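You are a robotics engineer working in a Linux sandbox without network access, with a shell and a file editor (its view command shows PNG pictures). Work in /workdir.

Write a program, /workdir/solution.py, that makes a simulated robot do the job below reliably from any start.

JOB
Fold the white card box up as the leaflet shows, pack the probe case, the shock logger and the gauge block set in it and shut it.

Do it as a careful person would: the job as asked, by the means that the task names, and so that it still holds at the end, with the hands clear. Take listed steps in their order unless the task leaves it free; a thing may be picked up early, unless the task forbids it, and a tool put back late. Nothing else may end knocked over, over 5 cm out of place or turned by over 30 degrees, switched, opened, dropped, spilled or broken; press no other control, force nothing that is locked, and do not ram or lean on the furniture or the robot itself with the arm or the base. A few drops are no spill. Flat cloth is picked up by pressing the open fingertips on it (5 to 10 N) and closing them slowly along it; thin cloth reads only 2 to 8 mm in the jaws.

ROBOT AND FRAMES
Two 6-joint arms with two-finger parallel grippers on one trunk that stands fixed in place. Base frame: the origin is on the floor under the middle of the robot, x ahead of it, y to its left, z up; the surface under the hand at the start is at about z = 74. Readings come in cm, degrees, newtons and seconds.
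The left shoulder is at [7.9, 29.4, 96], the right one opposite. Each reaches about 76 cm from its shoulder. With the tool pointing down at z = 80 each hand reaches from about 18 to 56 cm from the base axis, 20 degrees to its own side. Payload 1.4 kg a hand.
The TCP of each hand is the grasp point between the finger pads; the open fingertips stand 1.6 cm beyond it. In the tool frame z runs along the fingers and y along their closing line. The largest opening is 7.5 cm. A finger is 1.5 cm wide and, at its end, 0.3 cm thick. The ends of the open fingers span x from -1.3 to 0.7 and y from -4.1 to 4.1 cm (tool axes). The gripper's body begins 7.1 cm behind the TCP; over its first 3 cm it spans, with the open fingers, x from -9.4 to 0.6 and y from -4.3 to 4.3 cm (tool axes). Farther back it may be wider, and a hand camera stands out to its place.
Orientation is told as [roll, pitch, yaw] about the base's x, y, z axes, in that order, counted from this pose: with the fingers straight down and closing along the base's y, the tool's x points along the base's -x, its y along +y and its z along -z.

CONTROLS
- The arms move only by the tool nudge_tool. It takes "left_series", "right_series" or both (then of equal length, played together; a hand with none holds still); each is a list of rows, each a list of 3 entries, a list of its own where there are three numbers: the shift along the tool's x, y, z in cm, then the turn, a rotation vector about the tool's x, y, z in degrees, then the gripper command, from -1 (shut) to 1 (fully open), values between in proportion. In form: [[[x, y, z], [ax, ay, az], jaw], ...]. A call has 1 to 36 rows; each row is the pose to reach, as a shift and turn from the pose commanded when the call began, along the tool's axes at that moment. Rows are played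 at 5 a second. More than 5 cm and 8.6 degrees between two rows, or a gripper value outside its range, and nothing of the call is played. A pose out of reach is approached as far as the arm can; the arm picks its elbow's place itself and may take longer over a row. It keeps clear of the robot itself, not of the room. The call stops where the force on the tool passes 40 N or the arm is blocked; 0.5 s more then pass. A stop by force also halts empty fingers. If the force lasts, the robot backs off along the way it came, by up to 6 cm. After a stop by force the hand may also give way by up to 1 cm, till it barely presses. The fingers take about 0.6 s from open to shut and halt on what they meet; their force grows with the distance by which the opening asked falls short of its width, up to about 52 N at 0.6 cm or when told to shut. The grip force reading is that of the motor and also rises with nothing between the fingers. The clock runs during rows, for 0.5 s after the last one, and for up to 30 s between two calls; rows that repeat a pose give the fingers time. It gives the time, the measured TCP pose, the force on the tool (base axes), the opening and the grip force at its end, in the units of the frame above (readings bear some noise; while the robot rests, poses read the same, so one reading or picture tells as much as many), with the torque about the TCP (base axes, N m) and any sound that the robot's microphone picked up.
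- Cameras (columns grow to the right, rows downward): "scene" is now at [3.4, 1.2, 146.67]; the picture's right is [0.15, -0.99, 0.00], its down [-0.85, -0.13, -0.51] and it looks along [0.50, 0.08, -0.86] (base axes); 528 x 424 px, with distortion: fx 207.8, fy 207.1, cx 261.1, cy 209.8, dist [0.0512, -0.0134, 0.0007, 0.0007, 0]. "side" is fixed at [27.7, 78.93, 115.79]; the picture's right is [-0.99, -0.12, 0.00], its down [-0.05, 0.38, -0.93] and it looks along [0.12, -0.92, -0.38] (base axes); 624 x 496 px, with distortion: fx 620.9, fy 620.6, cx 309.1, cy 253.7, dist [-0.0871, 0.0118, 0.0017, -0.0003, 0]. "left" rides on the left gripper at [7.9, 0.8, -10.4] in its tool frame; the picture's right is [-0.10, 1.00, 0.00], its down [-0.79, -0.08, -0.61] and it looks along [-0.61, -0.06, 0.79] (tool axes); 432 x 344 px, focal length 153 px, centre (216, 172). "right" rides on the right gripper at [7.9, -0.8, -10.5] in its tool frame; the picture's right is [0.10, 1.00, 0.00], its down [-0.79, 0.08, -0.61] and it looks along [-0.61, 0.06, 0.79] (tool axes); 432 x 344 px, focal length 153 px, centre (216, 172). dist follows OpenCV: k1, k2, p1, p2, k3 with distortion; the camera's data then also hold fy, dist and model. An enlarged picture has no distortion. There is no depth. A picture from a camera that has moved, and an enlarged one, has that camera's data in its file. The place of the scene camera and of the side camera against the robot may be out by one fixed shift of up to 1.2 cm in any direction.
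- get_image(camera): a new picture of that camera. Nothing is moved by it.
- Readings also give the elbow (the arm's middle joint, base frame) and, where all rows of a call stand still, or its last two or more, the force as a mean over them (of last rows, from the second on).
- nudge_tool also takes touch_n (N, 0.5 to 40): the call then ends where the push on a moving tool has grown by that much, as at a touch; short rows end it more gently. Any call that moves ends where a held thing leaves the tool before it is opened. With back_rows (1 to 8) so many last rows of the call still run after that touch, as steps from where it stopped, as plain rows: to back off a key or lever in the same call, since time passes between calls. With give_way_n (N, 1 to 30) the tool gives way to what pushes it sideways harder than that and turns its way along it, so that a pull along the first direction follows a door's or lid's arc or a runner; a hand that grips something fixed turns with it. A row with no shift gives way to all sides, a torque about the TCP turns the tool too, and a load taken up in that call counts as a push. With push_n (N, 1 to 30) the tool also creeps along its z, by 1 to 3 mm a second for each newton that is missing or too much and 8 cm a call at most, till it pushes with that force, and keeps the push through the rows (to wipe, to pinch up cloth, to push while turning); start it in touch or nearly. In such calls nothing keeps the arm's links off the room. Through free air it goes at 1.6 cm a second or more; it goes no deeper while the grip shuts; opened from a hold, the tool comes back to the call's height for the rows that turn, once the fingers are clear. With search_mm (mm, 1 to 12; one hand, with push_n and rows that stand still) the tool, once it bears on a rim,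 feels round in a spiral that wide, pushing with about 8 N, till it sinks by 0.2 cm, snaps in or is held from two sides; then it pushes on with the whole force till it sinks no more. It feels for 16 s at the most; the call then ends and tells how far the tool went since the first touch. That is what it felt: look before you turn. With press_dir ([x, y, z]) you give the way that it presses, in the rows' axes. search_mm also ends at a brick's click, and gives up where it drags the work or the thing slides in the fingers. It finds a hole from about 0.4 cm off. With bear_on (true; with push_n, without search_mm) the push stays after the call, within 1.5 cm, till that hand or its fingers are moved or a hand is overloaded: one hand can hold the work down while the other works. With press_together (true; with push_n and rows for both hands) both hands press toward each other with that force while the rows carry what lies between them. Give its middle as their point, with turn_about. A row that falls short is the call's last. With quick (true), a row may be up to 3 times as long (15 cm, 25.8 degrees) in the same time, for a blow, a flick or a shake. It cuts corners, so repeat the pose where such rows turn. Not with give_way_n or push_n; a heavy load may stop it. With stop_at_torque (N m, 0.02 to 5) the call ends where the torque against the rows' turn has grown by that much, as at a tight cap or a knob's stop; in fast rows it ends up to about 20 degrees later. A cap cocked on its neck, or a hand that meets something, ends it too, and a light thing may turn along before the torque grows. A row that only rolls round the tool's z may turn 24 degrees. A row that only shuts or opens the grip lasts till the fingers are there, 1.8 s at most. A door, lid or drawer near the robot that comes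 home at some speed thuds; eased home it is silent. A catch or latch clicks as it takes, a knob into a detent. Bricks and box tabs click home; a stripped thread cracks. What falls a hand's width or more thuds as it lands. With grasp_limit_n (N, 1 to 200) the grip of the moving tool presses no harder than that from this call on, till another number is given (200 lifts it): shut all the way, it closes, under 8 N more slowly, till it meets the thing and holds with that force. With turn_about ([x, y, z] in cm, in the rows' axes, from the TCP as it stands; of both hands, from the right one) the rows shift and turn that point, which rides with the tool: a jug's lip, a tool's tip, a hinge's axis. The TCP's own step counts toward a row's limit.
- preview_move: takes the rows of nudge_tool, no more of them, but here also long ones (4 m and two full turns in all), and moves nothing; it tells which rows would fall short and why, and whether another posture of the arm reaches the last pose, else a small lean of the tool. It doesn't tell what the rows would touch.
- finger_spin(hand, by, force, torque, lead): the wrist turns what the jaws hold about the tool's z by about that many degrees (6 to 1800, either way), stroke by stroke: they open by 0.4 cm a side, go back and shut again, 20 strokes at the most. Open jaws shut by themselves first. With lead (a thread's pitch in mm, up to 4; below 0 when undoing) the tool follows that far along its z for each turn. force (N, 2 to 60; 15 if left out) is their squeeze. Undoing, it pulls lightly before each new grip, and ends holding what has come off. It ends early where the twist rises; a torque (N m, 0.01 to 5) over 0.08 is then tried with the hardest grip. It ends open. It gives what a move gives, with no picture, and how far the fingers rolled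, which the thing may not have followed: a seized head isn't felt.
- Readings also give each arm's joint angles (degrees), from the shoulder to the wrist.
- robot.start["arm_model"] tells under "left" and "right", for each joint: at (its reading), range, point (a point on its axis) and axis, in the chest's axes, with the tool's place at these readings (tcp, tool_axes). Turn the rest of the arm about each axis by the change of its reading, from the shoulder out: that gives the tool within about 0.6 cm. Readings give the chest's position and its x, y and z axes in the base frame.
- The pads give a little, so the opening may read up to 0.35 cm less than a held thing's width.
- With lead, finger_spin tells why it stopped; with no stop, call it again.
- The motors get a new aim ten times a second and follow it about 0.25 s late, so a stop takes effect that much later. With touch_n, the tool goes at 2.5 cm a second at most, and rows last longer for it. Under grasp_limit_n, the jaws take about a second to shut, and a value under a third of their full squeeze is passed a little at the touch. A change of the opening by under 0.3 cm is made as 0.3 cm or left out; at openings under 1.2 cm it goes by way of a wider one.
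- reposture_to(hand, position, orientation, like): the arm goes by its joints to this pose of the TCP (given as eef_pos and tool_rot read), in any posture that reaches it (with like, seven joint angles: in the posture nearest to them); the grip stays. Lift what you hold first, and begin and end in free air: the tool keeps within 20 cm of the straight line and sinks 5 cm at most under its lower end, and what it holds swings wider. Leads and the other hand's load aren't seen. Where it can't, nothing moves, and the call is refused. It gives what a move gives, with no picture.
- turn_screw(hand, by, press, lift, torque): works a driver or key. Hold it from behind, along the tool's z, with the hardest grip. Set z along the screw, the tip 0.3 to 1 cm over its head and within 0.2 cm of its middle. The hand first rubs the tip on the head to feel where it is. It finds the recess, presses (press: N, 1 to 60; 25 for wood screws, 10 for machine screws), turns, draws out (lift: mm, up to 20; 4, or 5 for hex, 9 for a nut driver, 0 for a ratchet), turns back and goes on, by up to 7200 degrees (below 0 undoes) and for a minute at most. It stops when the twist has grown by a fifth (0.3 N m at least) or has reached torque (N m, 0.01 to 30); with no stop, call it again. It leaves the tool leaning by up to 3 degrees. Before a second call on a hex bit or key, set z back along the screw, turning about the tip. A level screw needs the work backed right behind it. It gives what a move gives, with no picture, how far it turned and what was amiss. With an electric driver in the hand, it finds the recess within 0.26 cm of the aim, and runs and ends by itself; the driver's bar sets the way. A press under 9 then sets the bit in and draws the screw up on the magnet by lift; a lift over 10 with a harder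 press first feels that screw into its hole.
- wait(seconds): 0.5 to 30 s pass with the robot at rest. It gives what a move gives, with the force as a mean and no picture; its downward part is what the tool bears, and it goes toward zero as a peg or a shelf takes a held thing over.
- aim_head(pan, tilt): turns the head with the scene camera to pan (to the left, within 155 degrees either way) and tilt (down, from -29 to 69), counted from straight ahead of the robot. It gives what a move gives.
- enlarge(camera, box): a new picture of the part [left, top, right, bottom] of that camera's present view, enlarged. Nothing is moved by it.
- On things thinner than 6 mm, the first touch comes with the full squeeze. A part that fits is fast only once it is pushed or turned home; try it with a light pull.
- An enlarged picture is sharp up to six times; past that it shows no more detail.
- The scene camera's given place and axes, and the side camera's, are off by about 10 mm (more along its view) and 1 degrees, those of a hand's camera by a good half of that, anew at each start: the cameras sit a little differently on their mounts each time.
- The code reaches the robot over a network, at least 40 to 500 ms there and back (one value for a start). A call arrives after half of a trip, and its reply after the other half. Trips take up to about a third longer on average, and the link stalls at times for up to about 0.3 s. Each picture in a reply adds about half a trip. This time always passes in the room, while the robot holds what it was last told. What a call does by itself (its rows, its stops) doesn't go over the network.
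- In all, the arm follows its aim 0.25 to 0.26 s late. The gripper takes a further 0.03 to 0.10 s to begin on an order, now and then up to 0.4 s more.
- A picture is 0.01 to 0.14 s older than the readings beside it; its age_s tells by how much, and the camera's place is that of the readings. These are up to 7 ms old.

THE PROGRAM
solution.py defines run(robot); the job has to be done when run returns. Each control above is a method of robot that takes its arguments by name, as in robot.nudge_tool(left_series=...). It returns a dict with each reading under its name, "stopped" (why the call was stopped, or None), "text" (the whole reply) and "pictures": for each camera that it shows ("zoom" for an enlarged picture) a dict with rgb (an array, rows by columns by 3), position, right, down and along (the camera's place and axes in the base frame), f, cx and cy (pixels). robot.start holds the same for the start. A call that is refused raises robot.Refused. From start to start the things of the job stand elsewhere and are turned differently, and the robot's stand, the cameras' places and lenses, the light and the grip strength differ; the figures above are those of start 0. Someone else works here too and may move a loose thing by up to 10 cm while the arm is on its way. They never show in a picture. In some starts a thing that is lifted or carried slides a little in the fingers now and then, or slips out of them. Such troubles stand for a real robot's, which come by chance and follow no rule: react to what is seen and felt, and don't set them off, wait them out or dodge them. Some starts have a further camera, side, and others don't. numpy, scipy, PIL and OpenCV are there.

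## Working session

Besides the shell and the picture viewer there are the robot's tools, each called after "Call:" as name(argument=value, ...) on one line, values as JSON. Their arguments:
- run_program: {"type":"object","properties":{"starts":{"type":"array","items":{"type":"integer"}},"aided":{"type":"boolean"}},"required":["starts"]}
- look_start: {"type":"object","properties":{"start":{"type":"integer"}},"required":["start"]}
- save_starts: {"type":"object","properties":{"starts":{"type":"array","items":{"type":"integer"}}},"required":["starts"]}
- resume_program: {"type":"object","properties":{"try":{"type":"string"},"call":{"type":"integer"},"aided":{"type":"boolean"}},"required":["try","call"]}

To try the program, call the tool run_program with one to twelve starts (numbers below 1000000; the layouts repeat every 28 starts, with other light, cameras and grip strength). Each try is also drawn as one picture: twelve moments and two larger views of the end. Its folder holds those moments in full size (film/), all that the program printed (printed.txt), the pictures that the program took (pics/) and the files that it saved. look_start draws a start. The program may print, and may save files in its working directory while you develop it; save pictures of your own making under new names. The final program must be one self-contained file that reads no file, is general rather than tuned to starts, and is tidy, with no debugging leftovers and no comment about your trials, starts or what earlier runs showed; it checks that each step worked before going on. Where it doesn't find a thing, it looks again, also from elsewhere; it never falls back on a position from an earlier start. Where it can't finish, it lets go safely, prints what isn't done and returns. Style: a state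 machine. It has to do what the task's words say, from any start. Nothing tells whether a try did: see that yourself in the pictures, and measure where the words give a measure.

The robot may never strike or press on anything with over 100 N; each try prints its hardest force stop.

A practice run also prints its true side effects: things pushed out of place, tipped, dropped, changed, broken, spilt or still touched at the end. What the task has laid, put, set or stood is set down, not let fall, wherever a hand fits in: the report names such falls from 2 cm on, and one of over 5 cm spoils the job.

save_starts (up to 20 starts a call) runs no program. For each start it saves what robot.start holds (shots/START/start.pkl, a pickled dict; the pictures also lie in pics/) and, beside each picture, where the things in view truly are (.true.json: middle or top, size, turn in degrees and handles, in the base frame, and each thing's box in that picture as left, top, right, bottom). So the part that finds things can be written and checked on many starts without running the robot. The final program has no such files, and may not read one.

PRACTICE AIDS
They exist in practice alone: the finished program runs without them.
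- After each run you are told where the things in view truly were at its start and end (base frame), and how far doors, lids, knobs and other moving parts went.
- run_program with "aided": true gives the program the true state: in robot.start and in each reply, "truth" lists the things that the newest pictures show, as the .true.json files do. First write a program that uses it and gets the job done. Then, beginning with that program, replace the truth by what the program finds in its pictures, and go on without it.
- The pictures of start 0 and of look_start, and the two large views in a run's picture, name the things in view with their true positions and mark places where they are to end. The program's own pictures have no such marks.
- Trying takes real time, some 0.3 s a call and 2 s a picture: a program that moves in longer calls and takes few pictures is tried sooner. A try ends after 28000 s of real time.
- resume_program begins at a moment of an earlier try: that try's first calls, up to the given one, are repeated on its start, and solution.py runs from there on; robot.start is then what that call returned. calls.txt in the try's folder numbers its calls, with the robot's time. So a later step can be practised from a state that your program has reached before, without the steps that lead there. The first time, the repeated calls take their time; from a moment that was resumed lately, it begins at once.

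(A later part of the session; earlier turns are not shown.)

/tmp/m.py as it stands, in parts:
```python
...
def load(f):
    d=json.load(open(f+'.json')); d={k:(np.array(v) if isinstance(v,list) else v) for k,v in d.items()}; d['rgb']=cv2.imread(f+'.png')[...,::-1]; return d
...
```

```bash
cd /workdir; cat src/c_vision.py src/d_rig.py
```

```text
# ---------------------------------------------------------------- pictures

class View:
    """One pinhole picture. `card` is high on white card and near zero on wood and cut edges."""

    def __init__(self, picture):
        self.rgb = np.asarray(picture["rgb"]).astype(np.float32)
        self.f, self.centre = picture["f"], vec(picture["cx"], picture["cy"]) - 0.5
        u, _, v = np.linalg.svd(np.array([picture["right"], picture["down"], picture["along"]]).T)
        self.reported = rigid(u @ v, picture["position"])
        smooth = cv2.GaussianBlur(self.rgb, (0, 0), 0.5)
        self.light = smooth.mean(axis=2)
        self.card = smooth[..., 2] - 0.4 * smooth[..., 0]
        self.usable = np.zeros(self.light.shape, np.uint8)
        self.usable[3:-3, 3:-3] = 1
        self.panels = list(PANELS)

    def project(self, camera, points):
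        """Pixels and depths of points given in the frame that `camera` is given in."""
        local = (np.asarray(points, float) - camera[:3, 3]) @ camera[:3, :3]
        depth = np.maximum(local[..., 2], 1e-3)
        return self.centre + self.f * local[..., :2] / depth[..., None], local[..., 2]

    def rays(self, camera, pixels):
        flat = (np.asarray(pixels, float) - self.centre) / self.f
        return np.concatenate([flat, np.ones(flat.shape[:-1] + (1,))], axis=-1) @ camera[:3, :3].T

    def hide(self, camera, hull):
        """Mark the picture of a convex body as unusable."""
        pixels, depth = self.project(camera, hull)
        if np.all(depth > 0.5):
            outline = cv2.convexHull(np.clip(pixels, -4000, 4000).round().astype(np.int32))
            cv2.fillConvexPoly(self.usable, outline, 0)
            cv2.polylines(self.usable, [outline], True, 0, 5)

    @staticmethod
    def sample(image, pixels):
        pixels = pixels.astype(np.float32)
        return cv2.remap(image, pixels[..., 0], pixels[..., 1], cv2.INTER_LINEAR, borderValue=0)


def hand_hulls(opening):
    """Convex bodies (tool frame) that cover the fingers and the gripper's body."""
    hulls = [np.array([(x, y, z) for x, z in ((-0.5, -5.6), (-9.6, -4.2), (-9.6, -9), (-1.5, -9))
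                       for y in (-6.5, 6.5)])]
    for s in (1, -1):
        sections = ((0.7, 1.7, 0.35), (-0.6, 1.7, 0.35), (0.7, -5.6, 2.5), (-9.4, -4.2, 1.0), (-6, -5.6, 2.5))
        hulls.append(np.array([(x, s * (opening / 2 + t), z) for x, z, thick in sections for t in (0, thick)]))
    return hulls


class Edges:
    """The card's outlines as one picture should show them, matched across each edge."""

    STEP = 2 / 3
    HALF = 6
    SAMPLES = edge_samples(0.55)

    def __init__(self, view, camera, angles, reach, only):
        chosen = np.isin(self.SAMPLES[0], only)
        names, points, ways = (a[chosen] for a in self.SAMPLES)
        poses = panel_poses(angles)
        for name in set(names):
            own, pose = names == name, poses[name]
            points[own, 2] = CARD * (apply(inverse(pose), camera[:3, 3])[2] > CARD / 2)
            points[own], ways[own] = apply(pose, points[own]), ways[own] @ pose[:3, :3].T
        pixels, depth = view.project(camera, points)
        along = view.project(camera, points + 0.1 * ways)[0] - pixels
        length = np.linalg.norm(along, axis=1)
        normals = np.c_[along[:, 1], -along[:, 0]] / np.maximum(length, 1e-9)[:, None]
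        across = self.STEP * np.arange(-self.HALF, self.HALF + 1)
        strips = pixels[:, None] + across[:, None] * normals[:, None]
        keep = np.flatnonzero((depth > 2) & (length > 0.12) & view.sample(view.usable, strips).all(axis=1))
        met, white = cast(poses, camera[:3, 3], view.rays(camera, strips[keep]).reshape(-1, 3))
        met, white = met.reshape(-1, len(across)), white.reshape(-1, len(across))
        middle = slice(self.HALF - 1, self.HALF + 2)
        seen = (met[:, self.HALF] > depth[keep] - 0.5) & (white[:, middle].std(axis=1) > 0)
        seen &= np.isfinite(white).all(axis=1)
        keep, pattern = keep[seen], white[seen].astype(np.float32)
        self.names, self.points, self.pixels = names[keep], points[keep], pixels[keep]
        self.normals, self.depth = normals[keep], depth[keep]
        self.weights = np.minimum(1.0, length[keep] * 4)
        self.reach = int(reach / self.STEP)
        self.scores = np.zeros((len(keep), 2 * self.reach + 1), np.float32)
        if len(keep):
            self.polarity = pattern[:, :3].mean(axis=1) - pattern[:, -3:].mean(axis=1)
            self.match(view, cv2.GaussianBlur(pattern, (7, 1), 1.2, borderType=cv2.BORDER_REPLICATE))

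    def match(self, view, pattern):
        """Score from 0 to 1 of each edge point for each shift along its normal."""
        across = self.STEP * np.arange(-self.HALF - self.reach, self.HALF + self.reach + 1)
        strips = self.pixels[:, None] + across[:, None] * self.normals[:, None]

        def windows(image):
            return np.lib.stride_tricks.sliding_window_view(view.sample(image, strips), pattern.shape[1], axis=1)

        card = windows(view.card)
        pattern = pattern - pattern.mean(axis=1, keepdims=True)
        size = np.linalg.norm(pattern, axis=1, keepdims=True)
        response = np.einsum("nsk,nk->ns", card, pattern / size)
        likeness = response / (card.std(axis=2) * np.sqrt(pattern.shape[1]) + 2.0)
        contrast = response / size / (windows(view.light).max(axis=2) + 10.0)
        self.response = response
        self.scores = (np.clip(likeness, 0, 1) ** 2 * np.clip((contrast - 0.04) / 0.1, 0, 1)
                       * windows(view.usable).all(axis=2))

    def best(self, spread):
        """The likeliest shift (pixels) of each point within about `spread`, and its score."""
        shifts = self.STEP * np.arange(-self.reach, self.reach + 1)
        rows = np.arange(len(self.scores))
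        k = np.clip((self.scores * np.exp(-0.5 * (shifts / spread) ** 2)).argmax(axis=1), 2, len(shifts) - 3)
        k += np.argmax([self.response[rows, k + d] for d in (-1, 0, 1)], axis=0) - 1
        a, b, c = (self.response[rows, k + d] for d in (-1, 0, 1))
        fine = np.clip(0.5 * (c - a) / np.maximum(2 * b - a - c, 1e-6), -1, 1)
        return shifts[k] + self.STEP * fine, self.scores[rows, k]

    def agreement(self):
        """Score of each point where the model has it."""
        return self.scores[:, self.reach - 1:self.reach + 2].max(axis=1)


class Estimate:
    """Kalman estimate of the box's place, its crease angles and the errors of arms and head camera."""

    BOX = np.arange(3)
    ANGLE = {name: 3 + i for i, name in enumerate(HINGES)}
    ERROR = {"left": np.arange(17, 23), "right": np.arange(23, 29), "scene": np.arange(29, 35)}
    BLOOM = 35
    JOINT_ERROR = vec(0.7, 1.0, 1.0, 2.5, 2.5, 2.5)

    def __init__(self, table):
        self.table = table
        self.mean = np.zeros(36)
        self.cov = np.diag(np.r_[[20.0] * 3, [0.3] * 14, self.JOINT_ERROR, self.JOINT_ERROR,
                                 [1.0] * 3, [1.0] * 3, 0.3] ** 2)
        self.slack = np.zeros(3)
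        self.random = np.random.default_rng(0)

    def box(self, mean=None):
        x, y, yaw = (self.mean if mean is None else mean)[self.BOX]
        return planar(x, y, self.table, yaw)

    def angles(self, mean=None):
        return {name: (self.mean if mean is None else mean)[i] for name, i in self.ANGLE.items()}

    def loosen(self, indices, spread):
        self.cov[indices, indices] += np.square(spread)

    def expect(self, name, angle, spread):
        i = self.ANGLE[name]
        self.mean[i], self.cov[i, :], self.cov[:, i] = angle, 0, 0
        self.cov[i, i] = spread ** 2

    def edges(self, view, mean, reach, only=None):
        camera = view.locate(mean[self.ERROR[view.source]])[0]
        return Edges(view, inverse(self.box(mean)) @ camera, self.angles(mean), reach, only or view.panels)

    def jacobian(self, view, mean, edges):
        """Pixels that each edge point moves along its normal for a unit of each unknown."""
        camera, twists = view.locate(mean[self.ERROR[view.source]])
        box, degree = self.box(mean), np.pi / 180
        points = apply(box, edges.points)
        flat = (edges.pixels - view.centre) / view.f
        pull = np.c_[edges.normals, -np.sum(edges.normals * flat, axis=1)] @ camera[:3, :3].T
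        pull *= (view.f / edges.depth)[:, None]
        wrench = np.c_[pull, np.cross(points, pull)]
        jac = np.zeros((len(points), len(mean)))
        jac[:, :2] = pull[:, :2]
        jac[:, 2] = wrench @ twist(box[:3, 3], UP) * degree
        poses = panel_poses(self.angles(mean))
        for name, i in self.ANGLE.items():
            point, axis = crease(name)
            pose = box @ poses[name]
            rides = np.isin(edges.names, riders(name))
            jac[rides, i] = wrench[rides] @ twist(apply(pose, point), pose[:3, :3] @ axis) * degree
        jac[:, self.ERROR[view.source]] = -wrench @ twists.T
        jac[:, self.BLOOM] = edges.polarity
        return jac

    def search(self, view, mean, cov, reach=24):
        """Coarse fit: draw states from the prior and keep narrowing on those that score best."""
        edges = self.edges(view, mean, reach)
        if len(edges.names) < 20:
            return mean
        values, vectors = np.linalg.eigh(cov)
        root = vectors * np.sqrt(np.maximum(values, 0))
        jac = self.jacobian(view, mean, edges) @ root / edges.STEP
        _, strength, ways = np.linalg.svd(jac, full_matrices=False)
        ways = ways[strength > 0.7 * np.sqrt(len(jac))]
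        if not len(ways):
            return mean
        jac, rows = (jac @ ways.T).astype(np.float32), np.arange(len(jac))
        centre, shape = np.zeros(len(ways)), np.eye(len(ways))
        for blur in (5.0, 4.0, 3.0, 2.0, 1.5):
            scores = cv2.GaussianBlur(edges.scores, (31, 1), blur, borderType=cv2.BORDER_CONSTANT)
            scores[:, [0, -1]] = 0
            draws = centre + self.random.standard_normal((800, len(ways))) @ shape.T
            index = np.clip(draws.astype(np.float32) @ jac.T + edges.reach + 0.5, 0, 2 * edges.reach)
            total = scores[rows, index.astype(int)] @ edges.weights - 0.25 * np.sum(draws ** 2, axis=1)
            elite = draws[np.argsort(-total)[:30]]
            centre = elite.mean(axis=0)
            shape = np.linalg.cholesky(0.9 * np.cov(elite.T).reshape(shape.shape) + 0.1 * shape @ shape.T)
        return mean + root @ ways.T @ centre

    def refine(self, view, mean, prior, cov, spreads=(6.0, 3.0, 1.5, 1.0)):
        """Robust least squares from `mean` on. Gives the state, its covariance and the last edges."""
        information = np.linalg.inv(cov)
        for spread in spreads:
            edges = self.edges(view, mean, 2 * spread + 2)
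            if len(edges.names) < 20:
                return prior, cov, edges
            jac = self.jacobian(view, mean, edges)
            shifts, scores = edges.best(spread * 1.5)
            step = np.zeros(len(mean))
            for _ in range(5):
                weights = 0.5 * edges.weights * scores / (1 + ((shifts - jac @ step) / (0.6 * spread)) ** 2) ** 2
                normal = information + jac.T @ (weights[:, None] * jac)
                step = np.linalg.solve(normal, jac.T @ (weights * shifts) + information @ (prior - mean))
            mean = mean + step
        return mean, np.linalg.inv(normal), edges

    def scan(self, view, mean, name, low, high):
        """The angle of one crease, between two bounds, at which its panels match the picture best."""
        trial, best = mean.copy(), (-np.inf, mean[self.ANGLE[name]])
        for angle in np.arange(low, high + 0.1, 3.0):
            trial[self.ANGLE[name]] = angle
            edges = self.edges(view, trial, 2, riders(name))
            best = max(best, (np.sum(edges.weights * (edges.agreement() - 0.3)), angle))
        return best[1]

    def widened(self, factor):
        cov = self.cov.copy()
        cov[self.BOX, self.BOX] += (factor * self.slack) ** 2
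        return cov

    def place(self, view):
        """Fit the view's panels; where the box may have slid, try other places until one fits."""
        around = [(np.cos(a), np.sin(a)) for a in np.arange(8) * np.pi / 4]
        offsets = [(0, 0)] + [(r * x, r * y) for r in (2.5, 5.0) for x, y in around if self.slack[0] > 0.4]
        best = (-np.inf, 0.0, self.mean)
        for offset in offsets:
            mean = self.mean.copy()
            mean[:2] += self.slack[:2] * offset
            mean, _, edges = self.refine(view, self.search(view, mean, self.widened(1)), self.mean, self.widened(3))
            share, amount = merit(edges)
            if share * amount > best[0]:
                best = (share * amount, share, mean)
            if best[1] > 0.8 and best[0] > 50:
                break
        return best[2]

    def update(self, view, unknown):
        """Take in a picture, if the blank can be fitted to it. Gives the merit of the fit."""
        view.panels = [name for name in PANELS if not set(lineage(name)) & set(unknown)]
        mean = self.place(view)
        for name, bounds in unknown.items():
            mean[self.ANGLE[name]] = self.scan(view, mean, name, *bounds)
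            self.expect(name, mean[self.ANGLE[name]], 6.0)
        view.panels = list(PANELS)
        mean, cov, edges = self.refine(view, mean, self.mean, self.widened(3), (1.5, 1.0))
        share, amount = merit(edges)
        if share > 0.5:
            self.mean, self.cov, self.slack = mean, cov, np.zeros(3)
        return share, amount


def twist(point, axis):
    """Motion of a unit turn (one radian) about an axis through a point."""
    return np.r_[np.cross(point, axis), axis]


def merit(edges):
    """Share of the expected edges that the picture bears out, and their amount."""
    found = np.sum(edges.weights * (edges.agreement() > 0.35))
    return found / (np.sum(edges.weights) + 5.0), found


def finger_apex(opening, s):
    """The corner of a fingertip (tool frame) that stands out in the hand's own camera."""
    return vec(0.5, s * (opening / 2 + 0.12), 1.6)


def find_apex(view, mount, opening, s):
    """Pixel of the end of one dark finger against a lighter ground, or None."""
    apex = finger_apex(opening, s)
    (guess, behind), depth = view.project(mount, [apex, apex + vec(-0.5, s * 0.12, -1.0)])
    forward = unit(guess - behind)
    scale = view.f / depth[0]
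    a, b = np.meshgrid(np.arange(-1.3, 1.3, 0.02), np.arange(-1.6, 1.4, 0.02))
    pixels = guess + scale * (b[..., None] * forward + a[..., None] * vec(forward[1], -forward[0]))
    patch = view.sample(view.light, pixels)
    dark, ground = np.percentile(patch[:25], 10), np.percentile(patch[-50:], 30)
    if ground < 1.6 * dark + 10:
        return None
    _, labels = cv2.connectedComponents((patch < (dark + ground) / 2 + 3).astype(np.uint8))
    sizes = np.bincount(labels[:10].ravel(), minlength=2)
    rows, columns = np.nonzero(labels == 1 + sizes[1:].argmax())
    if len(rows) < 300 or rows.max() > len(patch) - 5:
        return None
    end = rows >= rows.max() - 6
    return pixels[rows.max(), int(round(columns[end].mean()))]


def mount_shift(sightings):
    """Shift of a hand camera in the tool frame that brings the fingertips to where they are seen."""
    rows, sides = [], []
    for view, mount, apex, pixel in sightings:
        ray = unit(view.rays(mount, pixel))
        rows.append(np.eye(3) - np.outer(ray, ray))
        sides.append(rows[-1] @ (apex - mount[:3, 3]))
    rows, sides = np.vstack(rows + [0.05 * np.eye(3)]), np.concatenate(sides + [np.zeros(3)])
    shift = np.linalg.lstsq(rows, sides, rcond=None)[0]
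    return shift, np.abs(rows @ shift - sides)[:-3].max()


# ---------------------------------------------------------------- the robot

HANDS = ("left", "right")
OTHER = {"left": "right", "right": "left"}
TABLE = 74.0
OPEN = 7.5
TIP = vec(0, 0, 1.6)
WRIST_HULL = np.array([(x, y, z) for x in (-8, 0) for y in (-4, 4) for z in (-9, -24)])
GIVE = vec(0.75, 0.75, 0.72, 4.0, 4.0, 4.0)  # degrees that each soft joint yields to 1 N m


class Trouble(Exception):
    """A step did not work."""


class Arm:
    """What is known of one arm: its kinematics, its last command and its camera's mount."""

    def __init__(self, name, start):
        self.name = name
        chest = rigid(np.array(start["chest axes"]).T, start["chest position"])
        self.chain = Chain(start["arm_model"][name], chest)
        self.mount_shift = np.zeros(3)
        self.note(start)
        self.command, self.asked = self.pose, self.opening
        self.seen_at = self.q

    def note(self, reply):
        self.pose = from_reading(reply[self.name + "_eef_pos"], reply[self.name + "_tool_rot"])
        rough = np.array(reply[self.name + "_joint angles"])[Chain.JOINTS]
        self.q = self.chain.solve(self.pose, rough, limited=False)[0]
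        self.opening = reply[self.name + "_gripper_width"]
        self.grip = reply[self.name + "_finger_force"]
        self.force = np.array(reply.get(self.name + "_mean force", reply[self.name + "_wrist_force"]))


class Rig:
    """Moves the hands in the box's frame and keeps the estimate up to date from their cameras."""

    def __init__(self, robot):
        self.robot = robot
        self.arms = {hand: Arm(hand, robot.start) for hand in HANDS}
        self.estimate = Estimate(TABLE)

    def note(self, reply):
        if "left_eef_pos" in reply:
            for arm in self.arms.values():
                arm.note(reply)
        return reply

    def box(self):
        return self.estimate.box()

    def angle(self, name):
        return self.estimate.angles()[name]

    def error(self, hand):
        return self.estimate.mean[Estimate.ERROR[hand]]

    def tool(self, hand):
        """True pose of a tool in the base frame."""
        arm = self.arms[hand]
        return arm.chain.forward(arm.q + self.error(hand))[0]

    def local(self, hand):
        return inverse(self.box()) @ self.tool(hand)

    # -- seeing

    def hand_view(self, hand, picture):
        arm, view = self.arms[hand], View(picture)
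        view.source = hand
        view.mount = rigid(None, arm.mount_shift) @ inverse(arm.pose) @ view.reported
        for hull in hand_hulls(arm.opening):
            view.hide(view.mount, hull)
        q = arm.q

        def locate(error):
            tool, points, axes = arm.chain.forward(q + error)
            return tool @ view.mount, np.radians([twist(p, a) for p, a in zip(points, axes)])

        view.locate = locate
        return view

    def picture(self, hand):
        return self.hand_view(hand, self.note(self.robot.get_image(camera=hand))["pictures"][hand])

    def calibrate(self, hand):
        """Find where a hand's camera sits from the fingertips in its own picture."""
        arm, sightings = self.arms[hand], []
        view = self.hand_view(hand, self.robot.enlarge(camera=hand, box=[136, 96, 296, 224])["pictures"]["zoom"])
        for s in (1, -1):
            pixel = find_apex(view, view.mount, arm.opening, s)
            if pixel is None:
                return False
            sightings.append((view, view.mount, finger_apex(arm.opening, s), pixel))
        shift, misfit = mount_shift(sightings)
        arm.mount_shift = arm.mount_shift + shift
        return misfit < 0.08

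    def look(self, hand, unknown=None):
        """Fit the blank to a new picture. `unknown` gives bounds for creases that may be anywhere."""
        estimate, arm = self.estimate, self.arms[hand]
        view = self.picture(hand)
        other = self.arms[OTHER[hand]]
        for hull in hand_hulls(other.opening) + [WRIST_HULL]:
            view.hide(self.tool(hand) @ view.mount, apply(self.tool(other.name), hull))
        travel = np.abs(arm.q - arm.seen_at).max()
        estimate.loosen(Estimate.ERROR[hand], Estimate.JOINT_ERROR * min(0.3, 0.08 + travel / 200))
        arm.seen_at = arm.q
        return estimate.update(view, unknown or {})

    def disturb(self, shift, turn):
        """The box may have slid by about so much."""
        self.estimate.slack = np.hypot(self.estimate.slack, [shift, shift, turn])

    # -- moving

    def order(self, hand, pose, force=None, point=TIP):
        """The pose to command for a true pose (base frame) at which `point` pushes with `force`."""
        arm = self.arms[hand]
        q, miss = arm.chain.solve(pose, arm.q, limited=False)
        if miss > 0.5:
            raise Trouble("the %s hand cannot reach %s" % (hand, pose[:3, 3].round()))
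        _, points, axes = arm.chain.forward(q)
        if force is not None:
            q = q + GIVE * (np.cross(axes, apply(pose, point) - points) @ force) / 100
        return arm.chain.forward(q - self.error(hand))[0]

    def play(self, rows, carrying=False, **options):
        """Play rows of (commanded pose, opening) for one or both hands. True if all were reached.

        Card that slips from between the fingers stops a call and with it the other hand's push;
        unless something is being carried, both are taken up again."""
        for _ in range(12):
            count = max(len(series) for series in rows.values())
            rows = {hand: series + series[-1:] * (count - len(series)) for hand, series in rows.items()}
            arguments = {}
            for hand, series in rows.items():
                back = inverse(self.arms[hand].command)
                arguments[hand + "_series"] = [
                    [(back @ pose)[:3, 3].tolist(), rotvec((back @ pose)[:3, :3]).tolist(),
                     float(np.clip(2 * opening / OPEN - 1, -1, 1))] for pose, opening in series[:36]]
            reply = self.note(self.robot.nudge_tool(**arguments, **options))
            halt = re.search(r"stopped in row (\d+)", reply["text"])
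            done = int(halt.group(1)) if halt else min(count, 36)
            for hand, series in rows.items():
                self.arms[hand].command, self.arms[hand].asked = series[min(done, count) - 1]
            wanted = {hand: [(arm.command, arm.asked)] for hand, arm in self.arms.items()}
            fell_short = [hand for hand in HANDS if hand + " hand out of reach" in reply["text"]]
            for hand in HANDS if reply["stopped"] else fell_short:
                self.arms[hand].command = self.arms[hand].pose
            if fell_short or reply["stopped"] and (carrying or "left the tool" not in reply["text"]):
                return False
            if reply["stopped"]:
                rows = {hand: self.rows(hand, wanted[hand] + rows.get(hand, [])[done:], 4.0) for hand in HANDS}
            elif done < count:
                rows = {hand: series[done:] for hand, series in rows.items()}
            else:
                return True
        return False

    def rows(self, hand, waypoints, step):
        """Short rows along straight lines through (commanded pose, opening) waypoints."""
        arm, series = self.arms[hand], []
        last, width = arm.command, arm.asked
        for pose, opening in waypoints:
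            opening = width if opening is None else opening
            distance, angle = gap(last, pose)
            count = int(max(1, np.ceil(distance / step), np.ceil(angle / min(8.0, 4 * step))))
            series += [(blend(last, pose, k / count), width + (opening - width) * k / count)
                       for k in range(1, count + 1)]
            last, width = pose, opening
        return series

    def move(self, hand, stops, step=3.0, **options):
        """Move through stops of (true pose in the box frame, opening[, force, point that pushes])."""
        return self.move_both({hand: stops}, step, **options)

    def move_both(self, stops, step=3.0, **options):
        box, rows = self.box(), {}
        for hand, series in stops.items():
            waypoints = [(self.order(hand, box @ pose, *([box[:3, :3] @ load[0], *load[1:]] if load else [])), opening)
                         for pose, opening, *load in series]
            rows[hand] = self.rows(hand, waypoints, step)
        return self.play(rows, **options)

    def work(self, hand, stops, limit, push=(0, 0, 0), tolerance=0.3, step=0.8):
        """Bring a point of the tool to each stop (pose, opening, point) against what resists it.

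        The push that makes up for the arm's give is carried on from stop to stop. Gives the last
        push and miss."""
        arm, push = self.arms[hand], np.array(push, float)
        for pose, opening, point in stops:
            for _ in range(4):
                self.move(hand, [(pose, opening, push, point)], step)
                tool, points, axes = arm.chain.forward(arm.q)
                miss = apply(pose, point) - apply(self.local(hand), point)
                if np.linalg.norm(miss) < tolerance:
                    break
                levers = np.cross(axes, apply(tool, point) - points) @ self.box()[:3, :3]
                more = push + np.linalg.solve(levers.T @ (np.radians(GIVE)[:, None] * levers) / 100, miss)
                more *= min(1.0, limit / np.linalg.norm(more))
                DBG('work', 'miss %s push %s' % (miss.round(1), push.round(1)))
                if np.linalg.norm(more - push) < 0.5:
                    break
                push = more
        return push, np.linalg.norm(miss)

    def trim(self, hand):
        """In free air the arm rests close to its command: take that for the command."""
        arm = self.arms[hand]
        lag = arm.chain.solve(arm.command, arm.q, limited=False)[0] - arm.q
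        arm.command = arm.chain.forward(arm.q + np.clip(lag, -0.2, 0.2))[0]

    def reaches(self, hand, poses, margin=4.0):
        """Whether an arm can take these poses (box frame) with its joints off their ends."""
        chain, q = self.arms[hand].chain, self.arms[hand].q
        for pose in poses:
            q, miss = chain.solve(self.box() @ pose, q)
            if miss > 0.2 or np.abs(q[:, None] - chain.limits).min() < margin:
                return False
        return True


def aim(tip, z, x, point=TIP):
    """Tool pose with `point` at `tip`, the fingers along z and the camera toward x."""
    z = unit(z)
    x = unit(np.asarray(x, float) - z * (z @ x))
    turn = np.array([x, np.cross(z, x), z]).T
    return rigid(turn, np.asarray(tip, float) - turn @ point)
```

```bash
cd /workdir; cat src/e_fold.py dev/x.py /tmp/e.py dev/build.sh dev/l2.sh dev/last.sh
```

```text
# ---------------------------------------------------------------- raising a flap that lies flat

class Straddle:
    """One fingertip pins the card inside a crease while the other works on the flap beyond it."""

    PRESS = 18.0

    def __init__(self, rig, hand, name, along, width, camera_side, pitch=0.0, room=5.2):
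        self.rig, self.hand, self.name, self.width, self.room = rig, hand, name, width, room
        self.out = vec(*PANELS[name][2], 0)
        self.across = np.asarray(camera_side, float)
        self.origin = crease(name)[0] * (1, 1, 0) + along * np.abs(self.across)
        self.outer = np.sign(np.cross(-UP, self.across) @ self.out)
        self.pitch = pitch

    def pose(self, inset, height, roll, opening):
        tip = self.origin - inset * self.out + (height + 0.2 * sind(max(roll, 0)) + 0.55 * sind(abs(self.pitch))) * UP
        down = sind(roll) * self.out - cosd(roll) * UP
        return aim(tip, cosd(self.pitch) * down - sind(self.pitch) * self.across, self.across,
                   vec(0, -self.outer * opening / 2, 1.6))

    def pinned(self, inset, roll, opening, jaw, share=0.0):
        """A stop that presses the inner tip down; `share` of the load goes to the outer one."""
        point = vec(0, self.outer * opening * (share - 0.5), 1.6)
        return self.pose(inset, CARD, roll, opening), jaw, -self.PRESS * UP, point

    def inset(self):
        tip = vec(0, -self.outer * self.rig.arms[self.hand].opening / 2, 1.6)
        return (self.origin - apply(self.rig.local(self.hand), tip)) @ self.out

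    def angle(self):
        """How steeply the flap stands, from its crease to its edge."""
        poses = panel_poses(self.rig.estimate.angles())
        last = "inner" if self.name == "top" else self.name
        edge = apply(inverse(poses[PANELS[self.name][0]]) @ poses[last],
                     self.origin + self.width * self.out + CARD / 2 * UP) - self.origin
        return max(np.degrees(np.arctan2(edge[2] - CARD / 2, edge @ self.out)), 0.0)

    def hover(self, bounds=None):
        self.rig.move(self.hand, [(self.pose(min(6.0, self.room), 7.5, 0, OPEN), OPEN)], grasp_limit_n=200)
        if bounds and self.name == "top":
            self.rig.estimate.expect("inner", self.rig.angle("inner"), 12.0)
        self.rig.look(self.hand, bounds and {self.name: bounds})

    def approach(self, inset, height, roll):
        self.rig.move(self.hand, [(self.pose(inset, height + lift, roll, OPEN), OPEN) for lift in (2.0, 0.0)], 2.0)
        self.rig.trim(self.hand)
        self.rig.look(self.hand)

    def stroke(self, least=0.0):
        """Straddle the flap, squeeze it and roll about the inner tip, once."""
        rig, hand, arm = self.rig, self.hand, self.rig.arms[self.hand]
        angle = self.angle()
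        flat = angle < 4
        reach = self.width * cosd(angle)
        inset = min(4.4, self.room, OPEN - reach - (0.7 if flat else 1.1))
        start = -2.3 if angle < 20 else 0.0
        end, squeeze = (25.0, 18.0) if flat else (38.0, 11.0)
        self.approach(inset, 0.8 + self.width * sind(angle), start)
        down = self.pinned(inset, start, OPEN, OPEN, 0.25 * flat)
        rig.move(hand, [(self.pose(inset, CARD, start, OPEN), OPEN), down], 0.8)
        inset = self.inset()
        span = inset + reach
        stops = [(down[0], least, *down[2:]), self.pinned(inset, start, span, least, 0.25 * flat)]
        for roll in np.linspace(start, end, int((end - start) / 7.5) + 2)[1:]:
            stops.append(self.pinned(inset, roll, span - 1.5 * (roll / 38) ** 2, least))
        whole = rig.move(hand, stops + stops[-1:], 3.0, grasp_limit_n=squeeze)
        DBG(self, 'held')
        if whole and not least and angle > 18 and arm.opening > 1:
            inset = self.inset()
            rig.move(hand, [self.pinned(inset, end, opening, 0) for opening in (3.5, 2.5) + (1.5,) * 5],
                     3.0, grasp_limit_n=30)
            DBG(self, 'pinched')
        inset, opening = self.inset(), arm.opening
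        rig.move(hand, [(self.pose(inset, 0.6, end, opening), opening)] * 2
                 + [(self.pose(inset, 0.9, end, OPEN), OPEN)] * 3
                 + [(self.pose(inset + 1.5, 5.0, end * 0.7, OPEN), OPEN)], 3.0)
        rig.disturb(1.0, 3.0)

    def overbend(self, final=135.0):
        """Push a flap that stands steeply over to its stop, so that it springs back to nearly upright."""
        rig, hand = self.rig, self.hand
        radius, angle = 0.65 * self.width, self.angle()
        landing = min(self.room - 0.6, OPEN - self.width * cosd(angle) - 1.1)
        self.approach(landing, 0.8 + self.width, 0)
        rig.move(hand, [(self.pose(landing, 1.5, 8, OPEN), OPEN), (self.pose(self.room, CARD, 12, OPEN), OPEN),
                        self.pinned(self.room, 12, OPEN, OPEN)], 1.0, grasp_limit_n=200)
        inset = self.inset()

        def bent(angle, push, pin):
            way = vec(inset + radius * cosd(angle) + 0.15 * sind(angle), radius * sind(angle) - 0.15 * cosd(angle) - 0.15)
            opening, roll = np.linalg.norm(way), np.degrees(np.arctan2(way[1], way[0]))
            point = vec(0, self.outer * opening * (push / (push + pin) - 0.5), 1.6)
            return self.pose(inset, CARD, roll, opening), opening, -(push + pin) * UP, point

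        stops = [self.pinned(inset, 18, inset + 1.6, inset + 1.6),
                 bent(95, 0, 16), bent(108, 1, 15), bent(122, 2, 14), bent(135, 4, 12)]
        rig.move(hand, stops, 0.7)
        DBG(self, '135')
        opening = max(inset - radius * cosd(180 - final) - 0.2, 1.0)
        stops = [(self.pose(inset, CARD, roll, opening), opening, -14 * UP, vec(0, self.outer * opening / 2, 1.6))
                 for roll in (25, 15)]
        rig.move(hand, stops, 0.5)
        DBG(self, 'crushed')
        rig.move(hand, [stops[-1][:2]] + [(self.pose(inset, 0.9, 30, OPEN), OPEN)] * 2
                 + [(self.pose(inset + 1, 5, 20, OPEN), OPEN)], 1.0)
        rig.disturb(1.0, 3.0)

    def fold(self, goal, least=0.0):
        self.hover()
        for _ in range(9):
            if self.angle() >= goal:
                return
            if self.angle() < 48:
                self.stroke(least)
            else:
                self.overbend()
            self.hover((0, 111))
        raise Trouble("the %s does not rise" % self.name)


# ---------------------------------------------------------------- two hands

def leaning(tip, azimuth, lean, camera, point=TIP):
    """Tool pose whose body leans toward `azimuth`, with its camera toward the azimuth `camera`."""
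    turn = rot(vec(-sind(azimuth), cosd(azimuth), 0), lean)
    return aim(tip, turn @ -UP, turn @ vec(cosd(camera), sind(camera), 0), point)


def raised(pose, height):
    return rigid(None, height * UP) @ pose


def bearing(rig, hand, point):
    """Azimuth (box frame) and distance from a point of the box to an arm's base."""
    way = apply(inverse(rig.box()), rig.arms[hand].chain.points[0]) - point
    return np.degrees(np.arctan2(way[1], way[0])), np.hypot(way[0], way[1])


def drag(rig, hand, goal):
    """Slide the blank to a pose on the table with both fingertips pressed on its floor."""
    for _ in range(4):
        shift, turn = gap(rig.box(), goal)
        if shift < 1.2 and turn < 3:
            return
        camera = bearing(rig, hand, np.zeros(3))[0]
        spot = leaning(vec(0, 0, CARD), camera, 0, camera)
        rig.move(hand, [(raised(spot, 7), OPEN), (raised(spot, 2), OPEN)], grasp_limit_n=200)
        rig.trim(hand)
        rig.look(hand)
        step = inverse(rig.box()) @ goal
        pull = 4 * unit(step[:3, 3] + 1e-6) * min(1.0, shift / 2)
        stops = [(blend(np.eye(4), step, share) @ spot, OPEN, pull - 12 * UP) for share in (0.25, 0.5, 0.75, 1)]
        rig.move(hand, [(spot, OPEN), (spot, OPEN, -12 * UP)] + stops
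                 + [(step @ spot, OPEN, -4 * UP), (raised(step @ spot, 1), OPEN), (raised(step @ spot, 7), OPEN)], 1.2)
        rig.estimate.mean[Estimate.BOX] = goal[0, 3], goal[1, 3], np.degrees(np.arctan2(goal[1, 0], goal[0, 0]))
        rig.disturb(1.5, 5)
        rig.look(hand)


def hold(rig, hand, pose, force=12.0):
    """Press shut fingers on the card."""
    rig.move(hand, [(raised(pose, 7), 0), (raised(pose, 1.5), 0)], grasp_limit_n=200)
    rig.trim(hand)
    rig.look(hand)
    rig.move(hand, [(pose, 0), (pose, 0, -force * UP)], 0.8)


def blade_contact(turn, direction, dip):
    """The point of the shut fingers, from their tip, that leads in a direction, up to a height above it."""
    t = np.linspace(0, 4, 17)
    edges = [np.c_[x, s * y, -t] for x, y in ((0.6 + 0 * t, 0.27 + 0.155 * t), (-0.55 - 0.93 * t, 0.3 + 0 * t))
             for s in (1, -1)]
    points = np.vstack(edges) @ turn.T
    points = points[points[:, 2] <= dip]
    lead = points @ direction
    weights = np.exp((lead - lead.max()) / 0.15)
    middle = weights @ points / weights.sum()
    return middle + direction * (lead.max() - middle @ direction)


def fold_ear(rig, hand, name, attitude):
    """Sweep an ear of a standing side inward to its stop with the shut fingers."""
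    end, side = np.sign(PANELS[name][1][0]), 1 if name.endswith("+") else -1

    def pose(angle, clearance=0.0):
        ear = panel_poses({**rig.estimate.angles(), name: angle})[name]
        inward, upward = ear[:3, 2], side * ear[:3, 1]
        contact = blade_contact(attitude[:3, :3], inward, 2.2)
        spot = apply(ear, vec(end * (EAR_X + 4.5), side * (FLOOR_Y + 1.9 + max(contact @ upward, 0)), -clearance))
        return rigid(None, spot - contact) @ attitude

    first = rig.angle(name)
    rig.move(hand, [(raised(pose(first, 1.2), 6), 0), (raised(pose(first, 1.2), 4), 0)], grasp_limit_n=200)
    rig.trim(hand)
    rig.look(hand)
    sweep = [(pose(angle), 0) for angle in np.arange(135, first, -12)[::-1]]
    rig.move(hand, [(pose(first, 1.2), 0)] + sweep + [(pose(135, -0.9), 0)] * 2, 1.2)
    DBG(None, name)
    rig.move(hand, [(pose(115), 0), (pose(95), 0), (raised(pose(80), 1), 0), (raised(pose(75), 7), 0)], 1.5)
    rig.disturb(0.3, 1)
    rig.look(hand, {name: (-3, 110)})


def across_front(spot, lean, pitch, point):
    """Tool pose that closes across the front wall, with `point` at a spot (x, z) of its section."""
    turn = rot((0, 1, 0), lean) @ rot((-1, 0, 0), pitch)
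    return aim(vec(spot[0], 2.5, spot[1]), turn @ -UP, turn @ vec(0, 1, 0), point)


def break_front(rig, hand):
    """Take the raised inner wall and carry it inward, which folds the front wall's crease."""
    def holding(front, hook, back=0.0):
        inner = panel_poses({**rig.estimate.angles(), "front": front, "top": 6.0, "inner": hook - 6})["inner"]
        return across_front(apply(inner, vec(INNER_X + 2.3 + back, 0, CARD / 2))[[0, 2]], 90 - front - hook, 40, TIP)

    first = rig.angle("front")
    start = max(rig.angle("top") + rig.angle("inner"), 52 - first)
    rig.move(hand, [(raised(holding(first, start, 5), 6), 4.6), (holding(first, start, 4.5), 4.6)], grasp_limit_n=200)
    rig.trim(hand)
    rig.look(hand)
    rig.move(hand, [(holding(first, start), 4.6)], 1.0)
    DBG(None, 'around')
    rig.move(hand, [(holding(first, start), 0)], grasp_limit_n=25)
    DBG(None, 'gripped')
    rig.move(hand, [(holding(front, start), 0, 3 * vec(-sind(front), 0, cosd(front))) for front in (15, 30, 45, 60, 70)], 0.8)
    DBG(None, 'carried')
    rig.move(hand, [(holding(38, start - 15), 0)], 0.8)
    rig.move(hand, [(holding(38, start - 15), 4.6)] * 2 + [(holding(38, start - 15, 6), 4.6)], 1.5, grasp_limit_n=200)
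    rig.disturb(0.3, 1)
    rig.look(hand, {"front": (0, 60)})


def roll_front(rig, hand):
    """Raise the front wall and roll its inner wall over the ears with one fingertip, backed by the other."""
    def rolling(front, top, inner, low, off, push, press):
        poses = panel_poses({**rig.estimate.angles(), "front": front, "top": top, "inner": inner})
        spot = apply(poses["inner"], vec(INNER_X + 3.4, 0, 0))[[0, 2]]
        way = spot - apply(poses["front"], vec(FLOOR_X + low, 0, -off))[[0, 2]]
        opening, lean = min(np.linalg.norm(way), 4.8), min(np.degrees(np.arctan2(way[1], -way[0])), 58)
        tip = vec(0, -opening / 2, 1.6)
        return across_front(spot, lean, 25, tip), opening, vec(-push, 0, -press), tip

    start, jaw = rolling(*(rig.angle(name) for name in ("front", "top", "inner")), 2.9, 0, 0, 0)[:2]
    rig.move(hand, [(rigid(None, (4, 0, 5)) @ start, jaw), (rigid(None, (3, 0, 0)) @ start, jaw)], grasp_limit_n=200)
    rig.trim(hand)
    rig.look(hand)
    rig.move(hand, [(start, jaw)], 0.8)
    for a in ((50, 6, 45, 2.9, 0, 1.5, 0), (68, 6, 55, 2.9, 0, 2.5, 0.5), (80, 8, 68, 2.9, 0, 3, 1.5),
              (83, 8, 85, 2.9, 0, 2, 4), (83, 8, 92, 2.9, 0.2, 1, 8), (76, 10, 99, 2.7, 0.6, 0, 11), (72, 16, 106, 2.4, 0.6, 0, 11),
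              (78, 25, 105, 2.2, 0.3, 0, 10), (84, 35, 103, 2.0, 0, 0, 9), (86, 48, 102, 1.8, 0, 0, 8), (88, 60, 100, 1.7, 0, 0, 7),
              (89, 75, 95, 1.5, 0, 0, 5), (90, 90, 90, 1.4, 0, 0, 4)):
        stop = rolling(*a)
        rig.move(hand, [stop] * 2, 0.5)
        DBG(None, 'F%d h%d' % (a[0], a[1] + a[2]))
    SAVE('rolled', stop)
    rig.move(hand, [(stop[0], 0, -8 * UP)] * 3)
    DBG(None, 'shut')
    SAVE('shut', stop)
    rig.move(hand, [(stop[0], OPEN)] * 4 + [(raised(stop[0], 7), OPEN)], 1.5)
    DBG(None, 'free')


# ---- experiment helpers
import pickle, base64, zlib
np.set_printoptions(precision=2,suppress=True,linewidth=200)
LOG=open('log.txt','w')
def say(*a): print(*a,file=LOG); LOG.flush()
SHORT={'right side':'side+','left side':'side-','right front ear':'front ear+','left front ear':'front ear-','right back ear':'back ear+','left back ear':'back ear-','front wall':'front','wall top':'top','inner wall':'inner','back wall':'back','lid':'lid','lid flap':'flap','right lid wing':'wing+','left lid wing':'wing-'}
ABB={'side+':'s+','side-':'s-','front ear+':'fe+','front ear-':'fe-','back ear+':'be+','back ear-':'be-','front':'F','top':'T','inner':'I','back':'B','lid':'L','flap':'fl','wing+':'w+','wing-':'w-'}
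class Spy:
    def __init__(s,robot): s.rb=robot; s.start=robot.start; s.Refused=robot.Refused; s.T={}; s.t=0; s.n=0; s.fresh=set(); s.see(robot.start); s.pics={}
    def see(s,r):
        if r.get('truth'): s.fresh=set()
        for t in r.get('truth') or []:
            n=t['name'].replace('white card box ',''); s.T[SHORT.get(n,n)]=t; s.fresh.add(SHORT.get(n,n))
        s.t=r.get('t',s.t)
    def __getattr__(s,n):
        def f(**k):
            r=getattr(s.rb,n)(**k); s.n+=1; s.see(r); s.pics.update(r.get('pictures') or {})
            m=[l for l in r.get('text','').split('\n') if not l.startswith(('t:','left_','right_','chest','head pan','taken','stops so far','left joints allow','right joints allow','truth')) and 'times; it has' not in l and 'as much as was asked' not in l and l.strip()]
            if m: say('   >>',' / '.join(m)[:200])
            return r
        return f
def ang(g,names=None):
    T=g.robot.T; A=g.estimate.angles(); x,y,yaw=g.estimate.mean[:3]
    if 'white card box' not in T: return 'box %.1f %.1f y%d | '%(x,y,yaw)+' '.join('%s=%d'%(ABB[n],round(A[n])) for n in (names or HINGES) if abs(A[n])>1.5)
    b=T['white card box']
    return 'box %.1f %.1f y%d t%d (%+.1f %+.1f %+d)| '%(*b['centre'][:2],b['yaw']%360-90,b['tilt'],x-b['centre'][0],y-b['centre'][1],round(wrap(yaw-b['yaw']+90)))+' '.join('%s=%d%s%s'%(ABB[n],round(T[n]['now']),'' if n in g.robot.fresh else '?','(%d)'%round(A[n]) if abs(A[n]-T[n]['now'])>3 else '') for n in (names or HINGES) if n in T and (abs(T[n]['now'])>2.5 or abs(A[n])>3))
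def zoom(g,P,size=9,cam='side'):
    rb=g.robot
    if cam not in rb.pics: rb.get_image(camera=cam)
    v=View(rb.pics[cam]); c,d=v.project(v.reported,apply(g.box(),P)); w=size*v.f/d; H,W=v.light.shape
    rb.enlarge(camera=cam,box=[int(max(0,c[0]-w)),int(max(0,c[1]-w*.8)),int(min(W,c[0]+w)),int(min(H,c[1]+w*.8))])
def from_truth(g,box=True):
    T=g.robot.T; b=T['white card box']; E=g.estimate
    if box: E.mean[:3]=b['centre'][0],b['centre'][1],b['yaw']%360-90; E.cov[:3,:]=0; E.cov[:,:3]=0; E.cov[:3,:3]=np.diag([.01,.01,.2])
    for n in HINGES:
        if n in g.robot.fresh: E.expect(n,T[n]['now'],0.5)
_look=Rig.look
def look(g,hand,*a,**k):
    r=_look(g,hand,*a,**k); say('%d #%d look %s m%.2f/%d'%(g.robot.t,g.robot.n,hand[0],*r),ang(g)); return r
Rig.look=look
def tbox(g):
    b=g.robot.T.get('white card box')
    return planar(*b['centre'][:2],74,b['yaw']-90) if b else g.box()
def hand(g,h):
    a=g.arms[h]; L=inverse(tbox(g))@g.tool(h); return '%s tips %s %s w%.1f g%.0f F%s'%(h[0],*(np.round(apply(L,vec(0,k*a.opening/2,1.6)),1) for k in (1,-1)),a.opening,a.grip,np.round(a.force@g.box()[:3,:3]).astype(int))
def peek(g,tag,P=None,size=9,hands=HANDS,cam='side'):
    if P is not None: zoom(g,P,size,cam)
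    else: g.robot.get_image(camera=cam)
    say('%d #%d %s'%(g.robot.t,g.robot.n,tag),*(hand(g,h) for h in hands),ang(g).split('|')[1])
def save(g,tag,extra=None):
    d=dict(arms={h:{k:v for k,v in a.__dict__.items() if k!='chain'} for h,a in g.arms.items()},slack=g.estimate.slack,mean=g.estimate.mean,cov=g.estimate.cov,start=g.robot.start0,n=g.robot.n,T=g.robot.T,extra=extra)
    open('ck_%s.b64'%tag,'wb').write(base64.b64encode(zlib.compress(pickle.dumps(d)))); say('== checkpoint',tag,'call',g.robot.n)
def begin(robot):
    rb=Spy(robot); rb.extra=None
    if CK:
        d=pickle.loads(zlib.decompress(base64.b64decode(CK))); rb.start=d['start']; rb.start0=d['start']; g=Rig(rb); rb.n=d['n']; rb.T=d['T']; rb.extra=d['extra']
        for h,a in g.arms.items(): a.__dict__.update(d['arms'][h])
        g.estimate.mean,g.estimate.cov=d['mean'],d['cov']; g.estimate.slack=d['slack']; return g
    rb.start0={k:v for k,v in robot.start.items() if k not in('pictures','truth','text')}
    return Rig(rb)
def DBG(*a): pass
CHEAT=False
def look(g,hand,*a,**k):
    r=_look(g,hand,*a,**k); say('%d #%d look %s m%.2f/%d'%(g.robot.t,g.robot.n,hand[0],*r),ang(g))
    if CHEAT: from_truth(g,False)
    return r
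Rig.look=look
def allcheat(g):
    for n in HINGES:
        if n in g.robot.T: g.estimate.expect(n,g.robot.T[n]['now'],1.0)
def SAVE(t): pass
MV=open('moves.txt','w')
_play=Rig.play
def play(g,rows,**o):
    q0={h:g.arms[h].q.copy() for h in rows}; r=_play(g,rows,**o)
    for h,series in rows.items():
        a=g.arms[h]; qs=[a.chain.solve(p,a.q,limited=False)[0] for p,_ in series[-4:]]
        print(h,int(r),len(series),*np.round(np.r_[q0[h],qs[0],qs[-1],a.q,a.force],3),file=MV); MV.flush()
    return r
Rig.play=play
def run(robot):
    global DBG,CHEAT,SAVE
    g=begin(robot); rb=g.robot; CHEAT=True; allcheat(g); SAVE=lambda t,x=None: save(g,t,x)
    DBG=lambda s,t: peek(g,t,None,11,['right'])
    Straddle(g,'right','top',1.5,5.23,[0,1,0],pitch=10,room=3.8).fold(24,3.8)
    hold(g,'right',leaning(vec(-5,0,CARD),180,48,120),18)
    save(g,'hold')
    DBG=lambda s,t: peek(g,t,vec(10,0,4),12,['left'])
    break_front(g,'left')
    save(g,'broken')
    roll_front(g,'left')
    save(g,'front')
#!/bin/bash
# usage: build.sh [run_number tag]
cd /workdir
cat src/[a-x]_*.py dev/x.py /tmp/e.py > solution.py
if [ -n "$1" ]; then R=$(ls -d runs/$1* | head -1); echo "CK='$(cat $R/ck_$2.b64)'" >> solution.py; echo $R $(grep "== checkpoint $2 " $R/log.txt); else echo "CK=None" >> solution.py; fi
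python3 -m py_compile solution.py
#!/bin/bash
/workdir/dev/ll.sh ${1:-190} 400 | awk '!/look/ || p!~/look/ {print} {p=$0}' | tail -${2:-60}
#!/bin/bash
# usage: last.sh cols width pattern [every]
R=$(ls -d /workdir/runs/* | tail -1); cd $R/pics
F=$(ls *${3:-zoom}*.png | grep -v '^000' | awk -v e=${4:-1} 'NR%e==0 || e==1' | tail -${5:-24})
python3 /workdir/dev/mont.py /tmp/a.png $1 $2 $F
```

```bash
cd /workdir; ls runs | tail -5; ls start0/pics; cat dev/ll.sh; python3 -c "
import json
d=json.load(open('shots/0/pics/000_scene.true.json')) if __import__('os').path.exists('shots/0/pics/000_scene.true.json') else None
import glob
print(glob.glob('shots/0/pics/*'))
for t in (d if isinstance(d,list) else d.get('things',d)): print({k:v for k,v in t.items() if k!='box'})
" | cut -c1-330
```

```text
050_start0
051_start0
052_start0
053_start0
054_start0
000_left.json
000_left.png
000_right.json
000_right.png
000_scene.json
000_scene.png
000_side.json
000_side.png
#!/bin/bash
R=$(ls -d /workdir/runs/* | tail -1); cut -c1-${1:-230} $R/log.txt | tail -${2:-60}
['shots/0/pics/000_scene.png', 'shots/0/pics/000_left.json', 'shots/0/pics/000_left.png', 'shots/0/pics/000_side.true.json', 'shots/0/pics/000_scene.json', 'shots/0/pics/000_scene.true.json', 'shots/0/pics/000_right.true.json', 'shots/0/pics/000_right.png', 'shots/0/pics/000_left.true.json', 'shots/0/pics/000_side.json', 'shots/
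{'name': 'white card box', 'centre': [39.1, -13.5, 74.1], 'size': [18.3, 16.3, 0.3], 'yaw': 180.0, 'tilt': 0, 'foot_top_z': [74.0, 74.3]}
{'name': 'probe case', 'centre': [40.9, 23.1, 75.4], 'size': [11.5, 3.4, 2.0], 'yaw': -91.0, 'tilt': 0, 'foot_top_z': [74.4, 76.4]}
{'name': 'white card box inside', 'top': [39.1, -13.7, 74.3], 'size': [15.6, 12.6], 'yaw': 180.0}
{'name': 'shock logger', 'centre': [33.2, 22.9, 75.4], 'size': [7.5, 4.2, 2.0], 'yaw': -84.0, 'tilt': 0, 'foot_top_z': [74.4, 76.4]}
{'name': 'gauge block set', 'centre': [48.6, 23.4, 75.3], 'size': [7.0, 4.6, 1.9], 'yaw': -86.0, 'tilt': 0, 'foot_top_z': [74.4, 76.3]}
{'name': 'white card box right front ear', 'centre': [27.6, -2.6, 74.1], 'handles': [[28.0, -0.4, 74.1]], 'moves': 'turns', 'axis': [1.0, -0.01, 0.0], 'pivot': [27.5, -5.6, 74.1], 'now': -0.0, 'shut_open': [90.0, 0.0]}
{'name': 'white card box right side', 'centre': [27.5, -13.4, 74.1], 'moves': 'turns', 'axis': [0.01, 1.0, 0.0], 'pivot': [30.0, -13.4, 74.1], 'now': 0.0, 'shut_open': [90.0, 0.0]}
{'name': 'white card box front wall', 'centre': [39.2, -2.9, 74.1], 'moves': 'turns', 'axis': [1.0, -0.01, 0.0], 'pivot': [39.2, -5.3, 74.1], 'now': -0.0, 'shut_open': [90.0, 0.0]}
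{'name': 'white card box wall top', 'centre': [39.2, -0.1, 74.1], 'moves': 'turns', 'axis': [1.0, -0.01, 0.0], 'pivot': [39.2, -0.4, 74.1], 'now': -0.0, 'shut_open': [90.0, 0.0]}
{'name': 'goods tray', 'centre': [40.9, 23.1, 74.5], 'size': [17.0, 25.0, 1.0], 'yaw': -88.0, 'tilt': 0, 'foot_top_z': [74.0, 75.0]}
{'name': 'white card box inner wall', 'centre': [39.2, 2.7, 74.1], 'handles': [[39.3, 4.3, 74.1]], 'moves': 'turns', 'axis': [1.0, -0.01, 0.0], 'pivot': [39.2, 0.3, 74.1], 'now': 0.0, 'shut_open': [90.0, 0.0]}
{'name': 'white card box right back ear', 'centre': [27.4, -24.0, 74.1], 'handles': [[27.8, -26.1, 74.1]], 'moves': 'turns', 'axis': [-1.0, 0.01, 0.0], 'pivot': [27.4, -21.2, 74.1], 'now': 0.0, 'shut_open': [90.0, 0.0]}
{'name': 'white card box back wall', 'centre': [39.0, -24.1, 74.1], 'moves': 'turns', 'axis': [-1.0, 0.01, 0.0], 'pivot': [39.0, -21.6, 74.1], 'now': -0.0, 'shut_open': [90.0, 0.0]}
{'name': 'white card box left front ear', 'centre': [50.8, -2.8, 74.1], 'handles': [[49.8, -0.6, 74.1]], 'moves': 'turns', 'axis': [1.0, -0.01, 0.0], 'pivot': [50.8, -5.8, 74.1], 'now': -0.0, 'shut_open': [90.0, 0.0]}
{'name': 'white card box left side', 'centre': [50.7, -13.6, 74.1], 'moves': 'turns', 'axis': [-0.01, -1.0, 0.0], 'pivot': [48.3, -13.6, 74.1], 'now': 0.0, 'shut_open': [90.0, 0.0]}
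{'name': 'white card box right lid wing', 'centre': [28.3, -34.4, 74.1], 'handles': [[26.9, -35.6, 74.1]], 'moves': 'turns', 'axis': [0.01, 1.0, 0.0], 'pivot': [30.2, -34.1, 74.1], 'now': 0.0, 'shut_open': [90.0, 0.0]}
```

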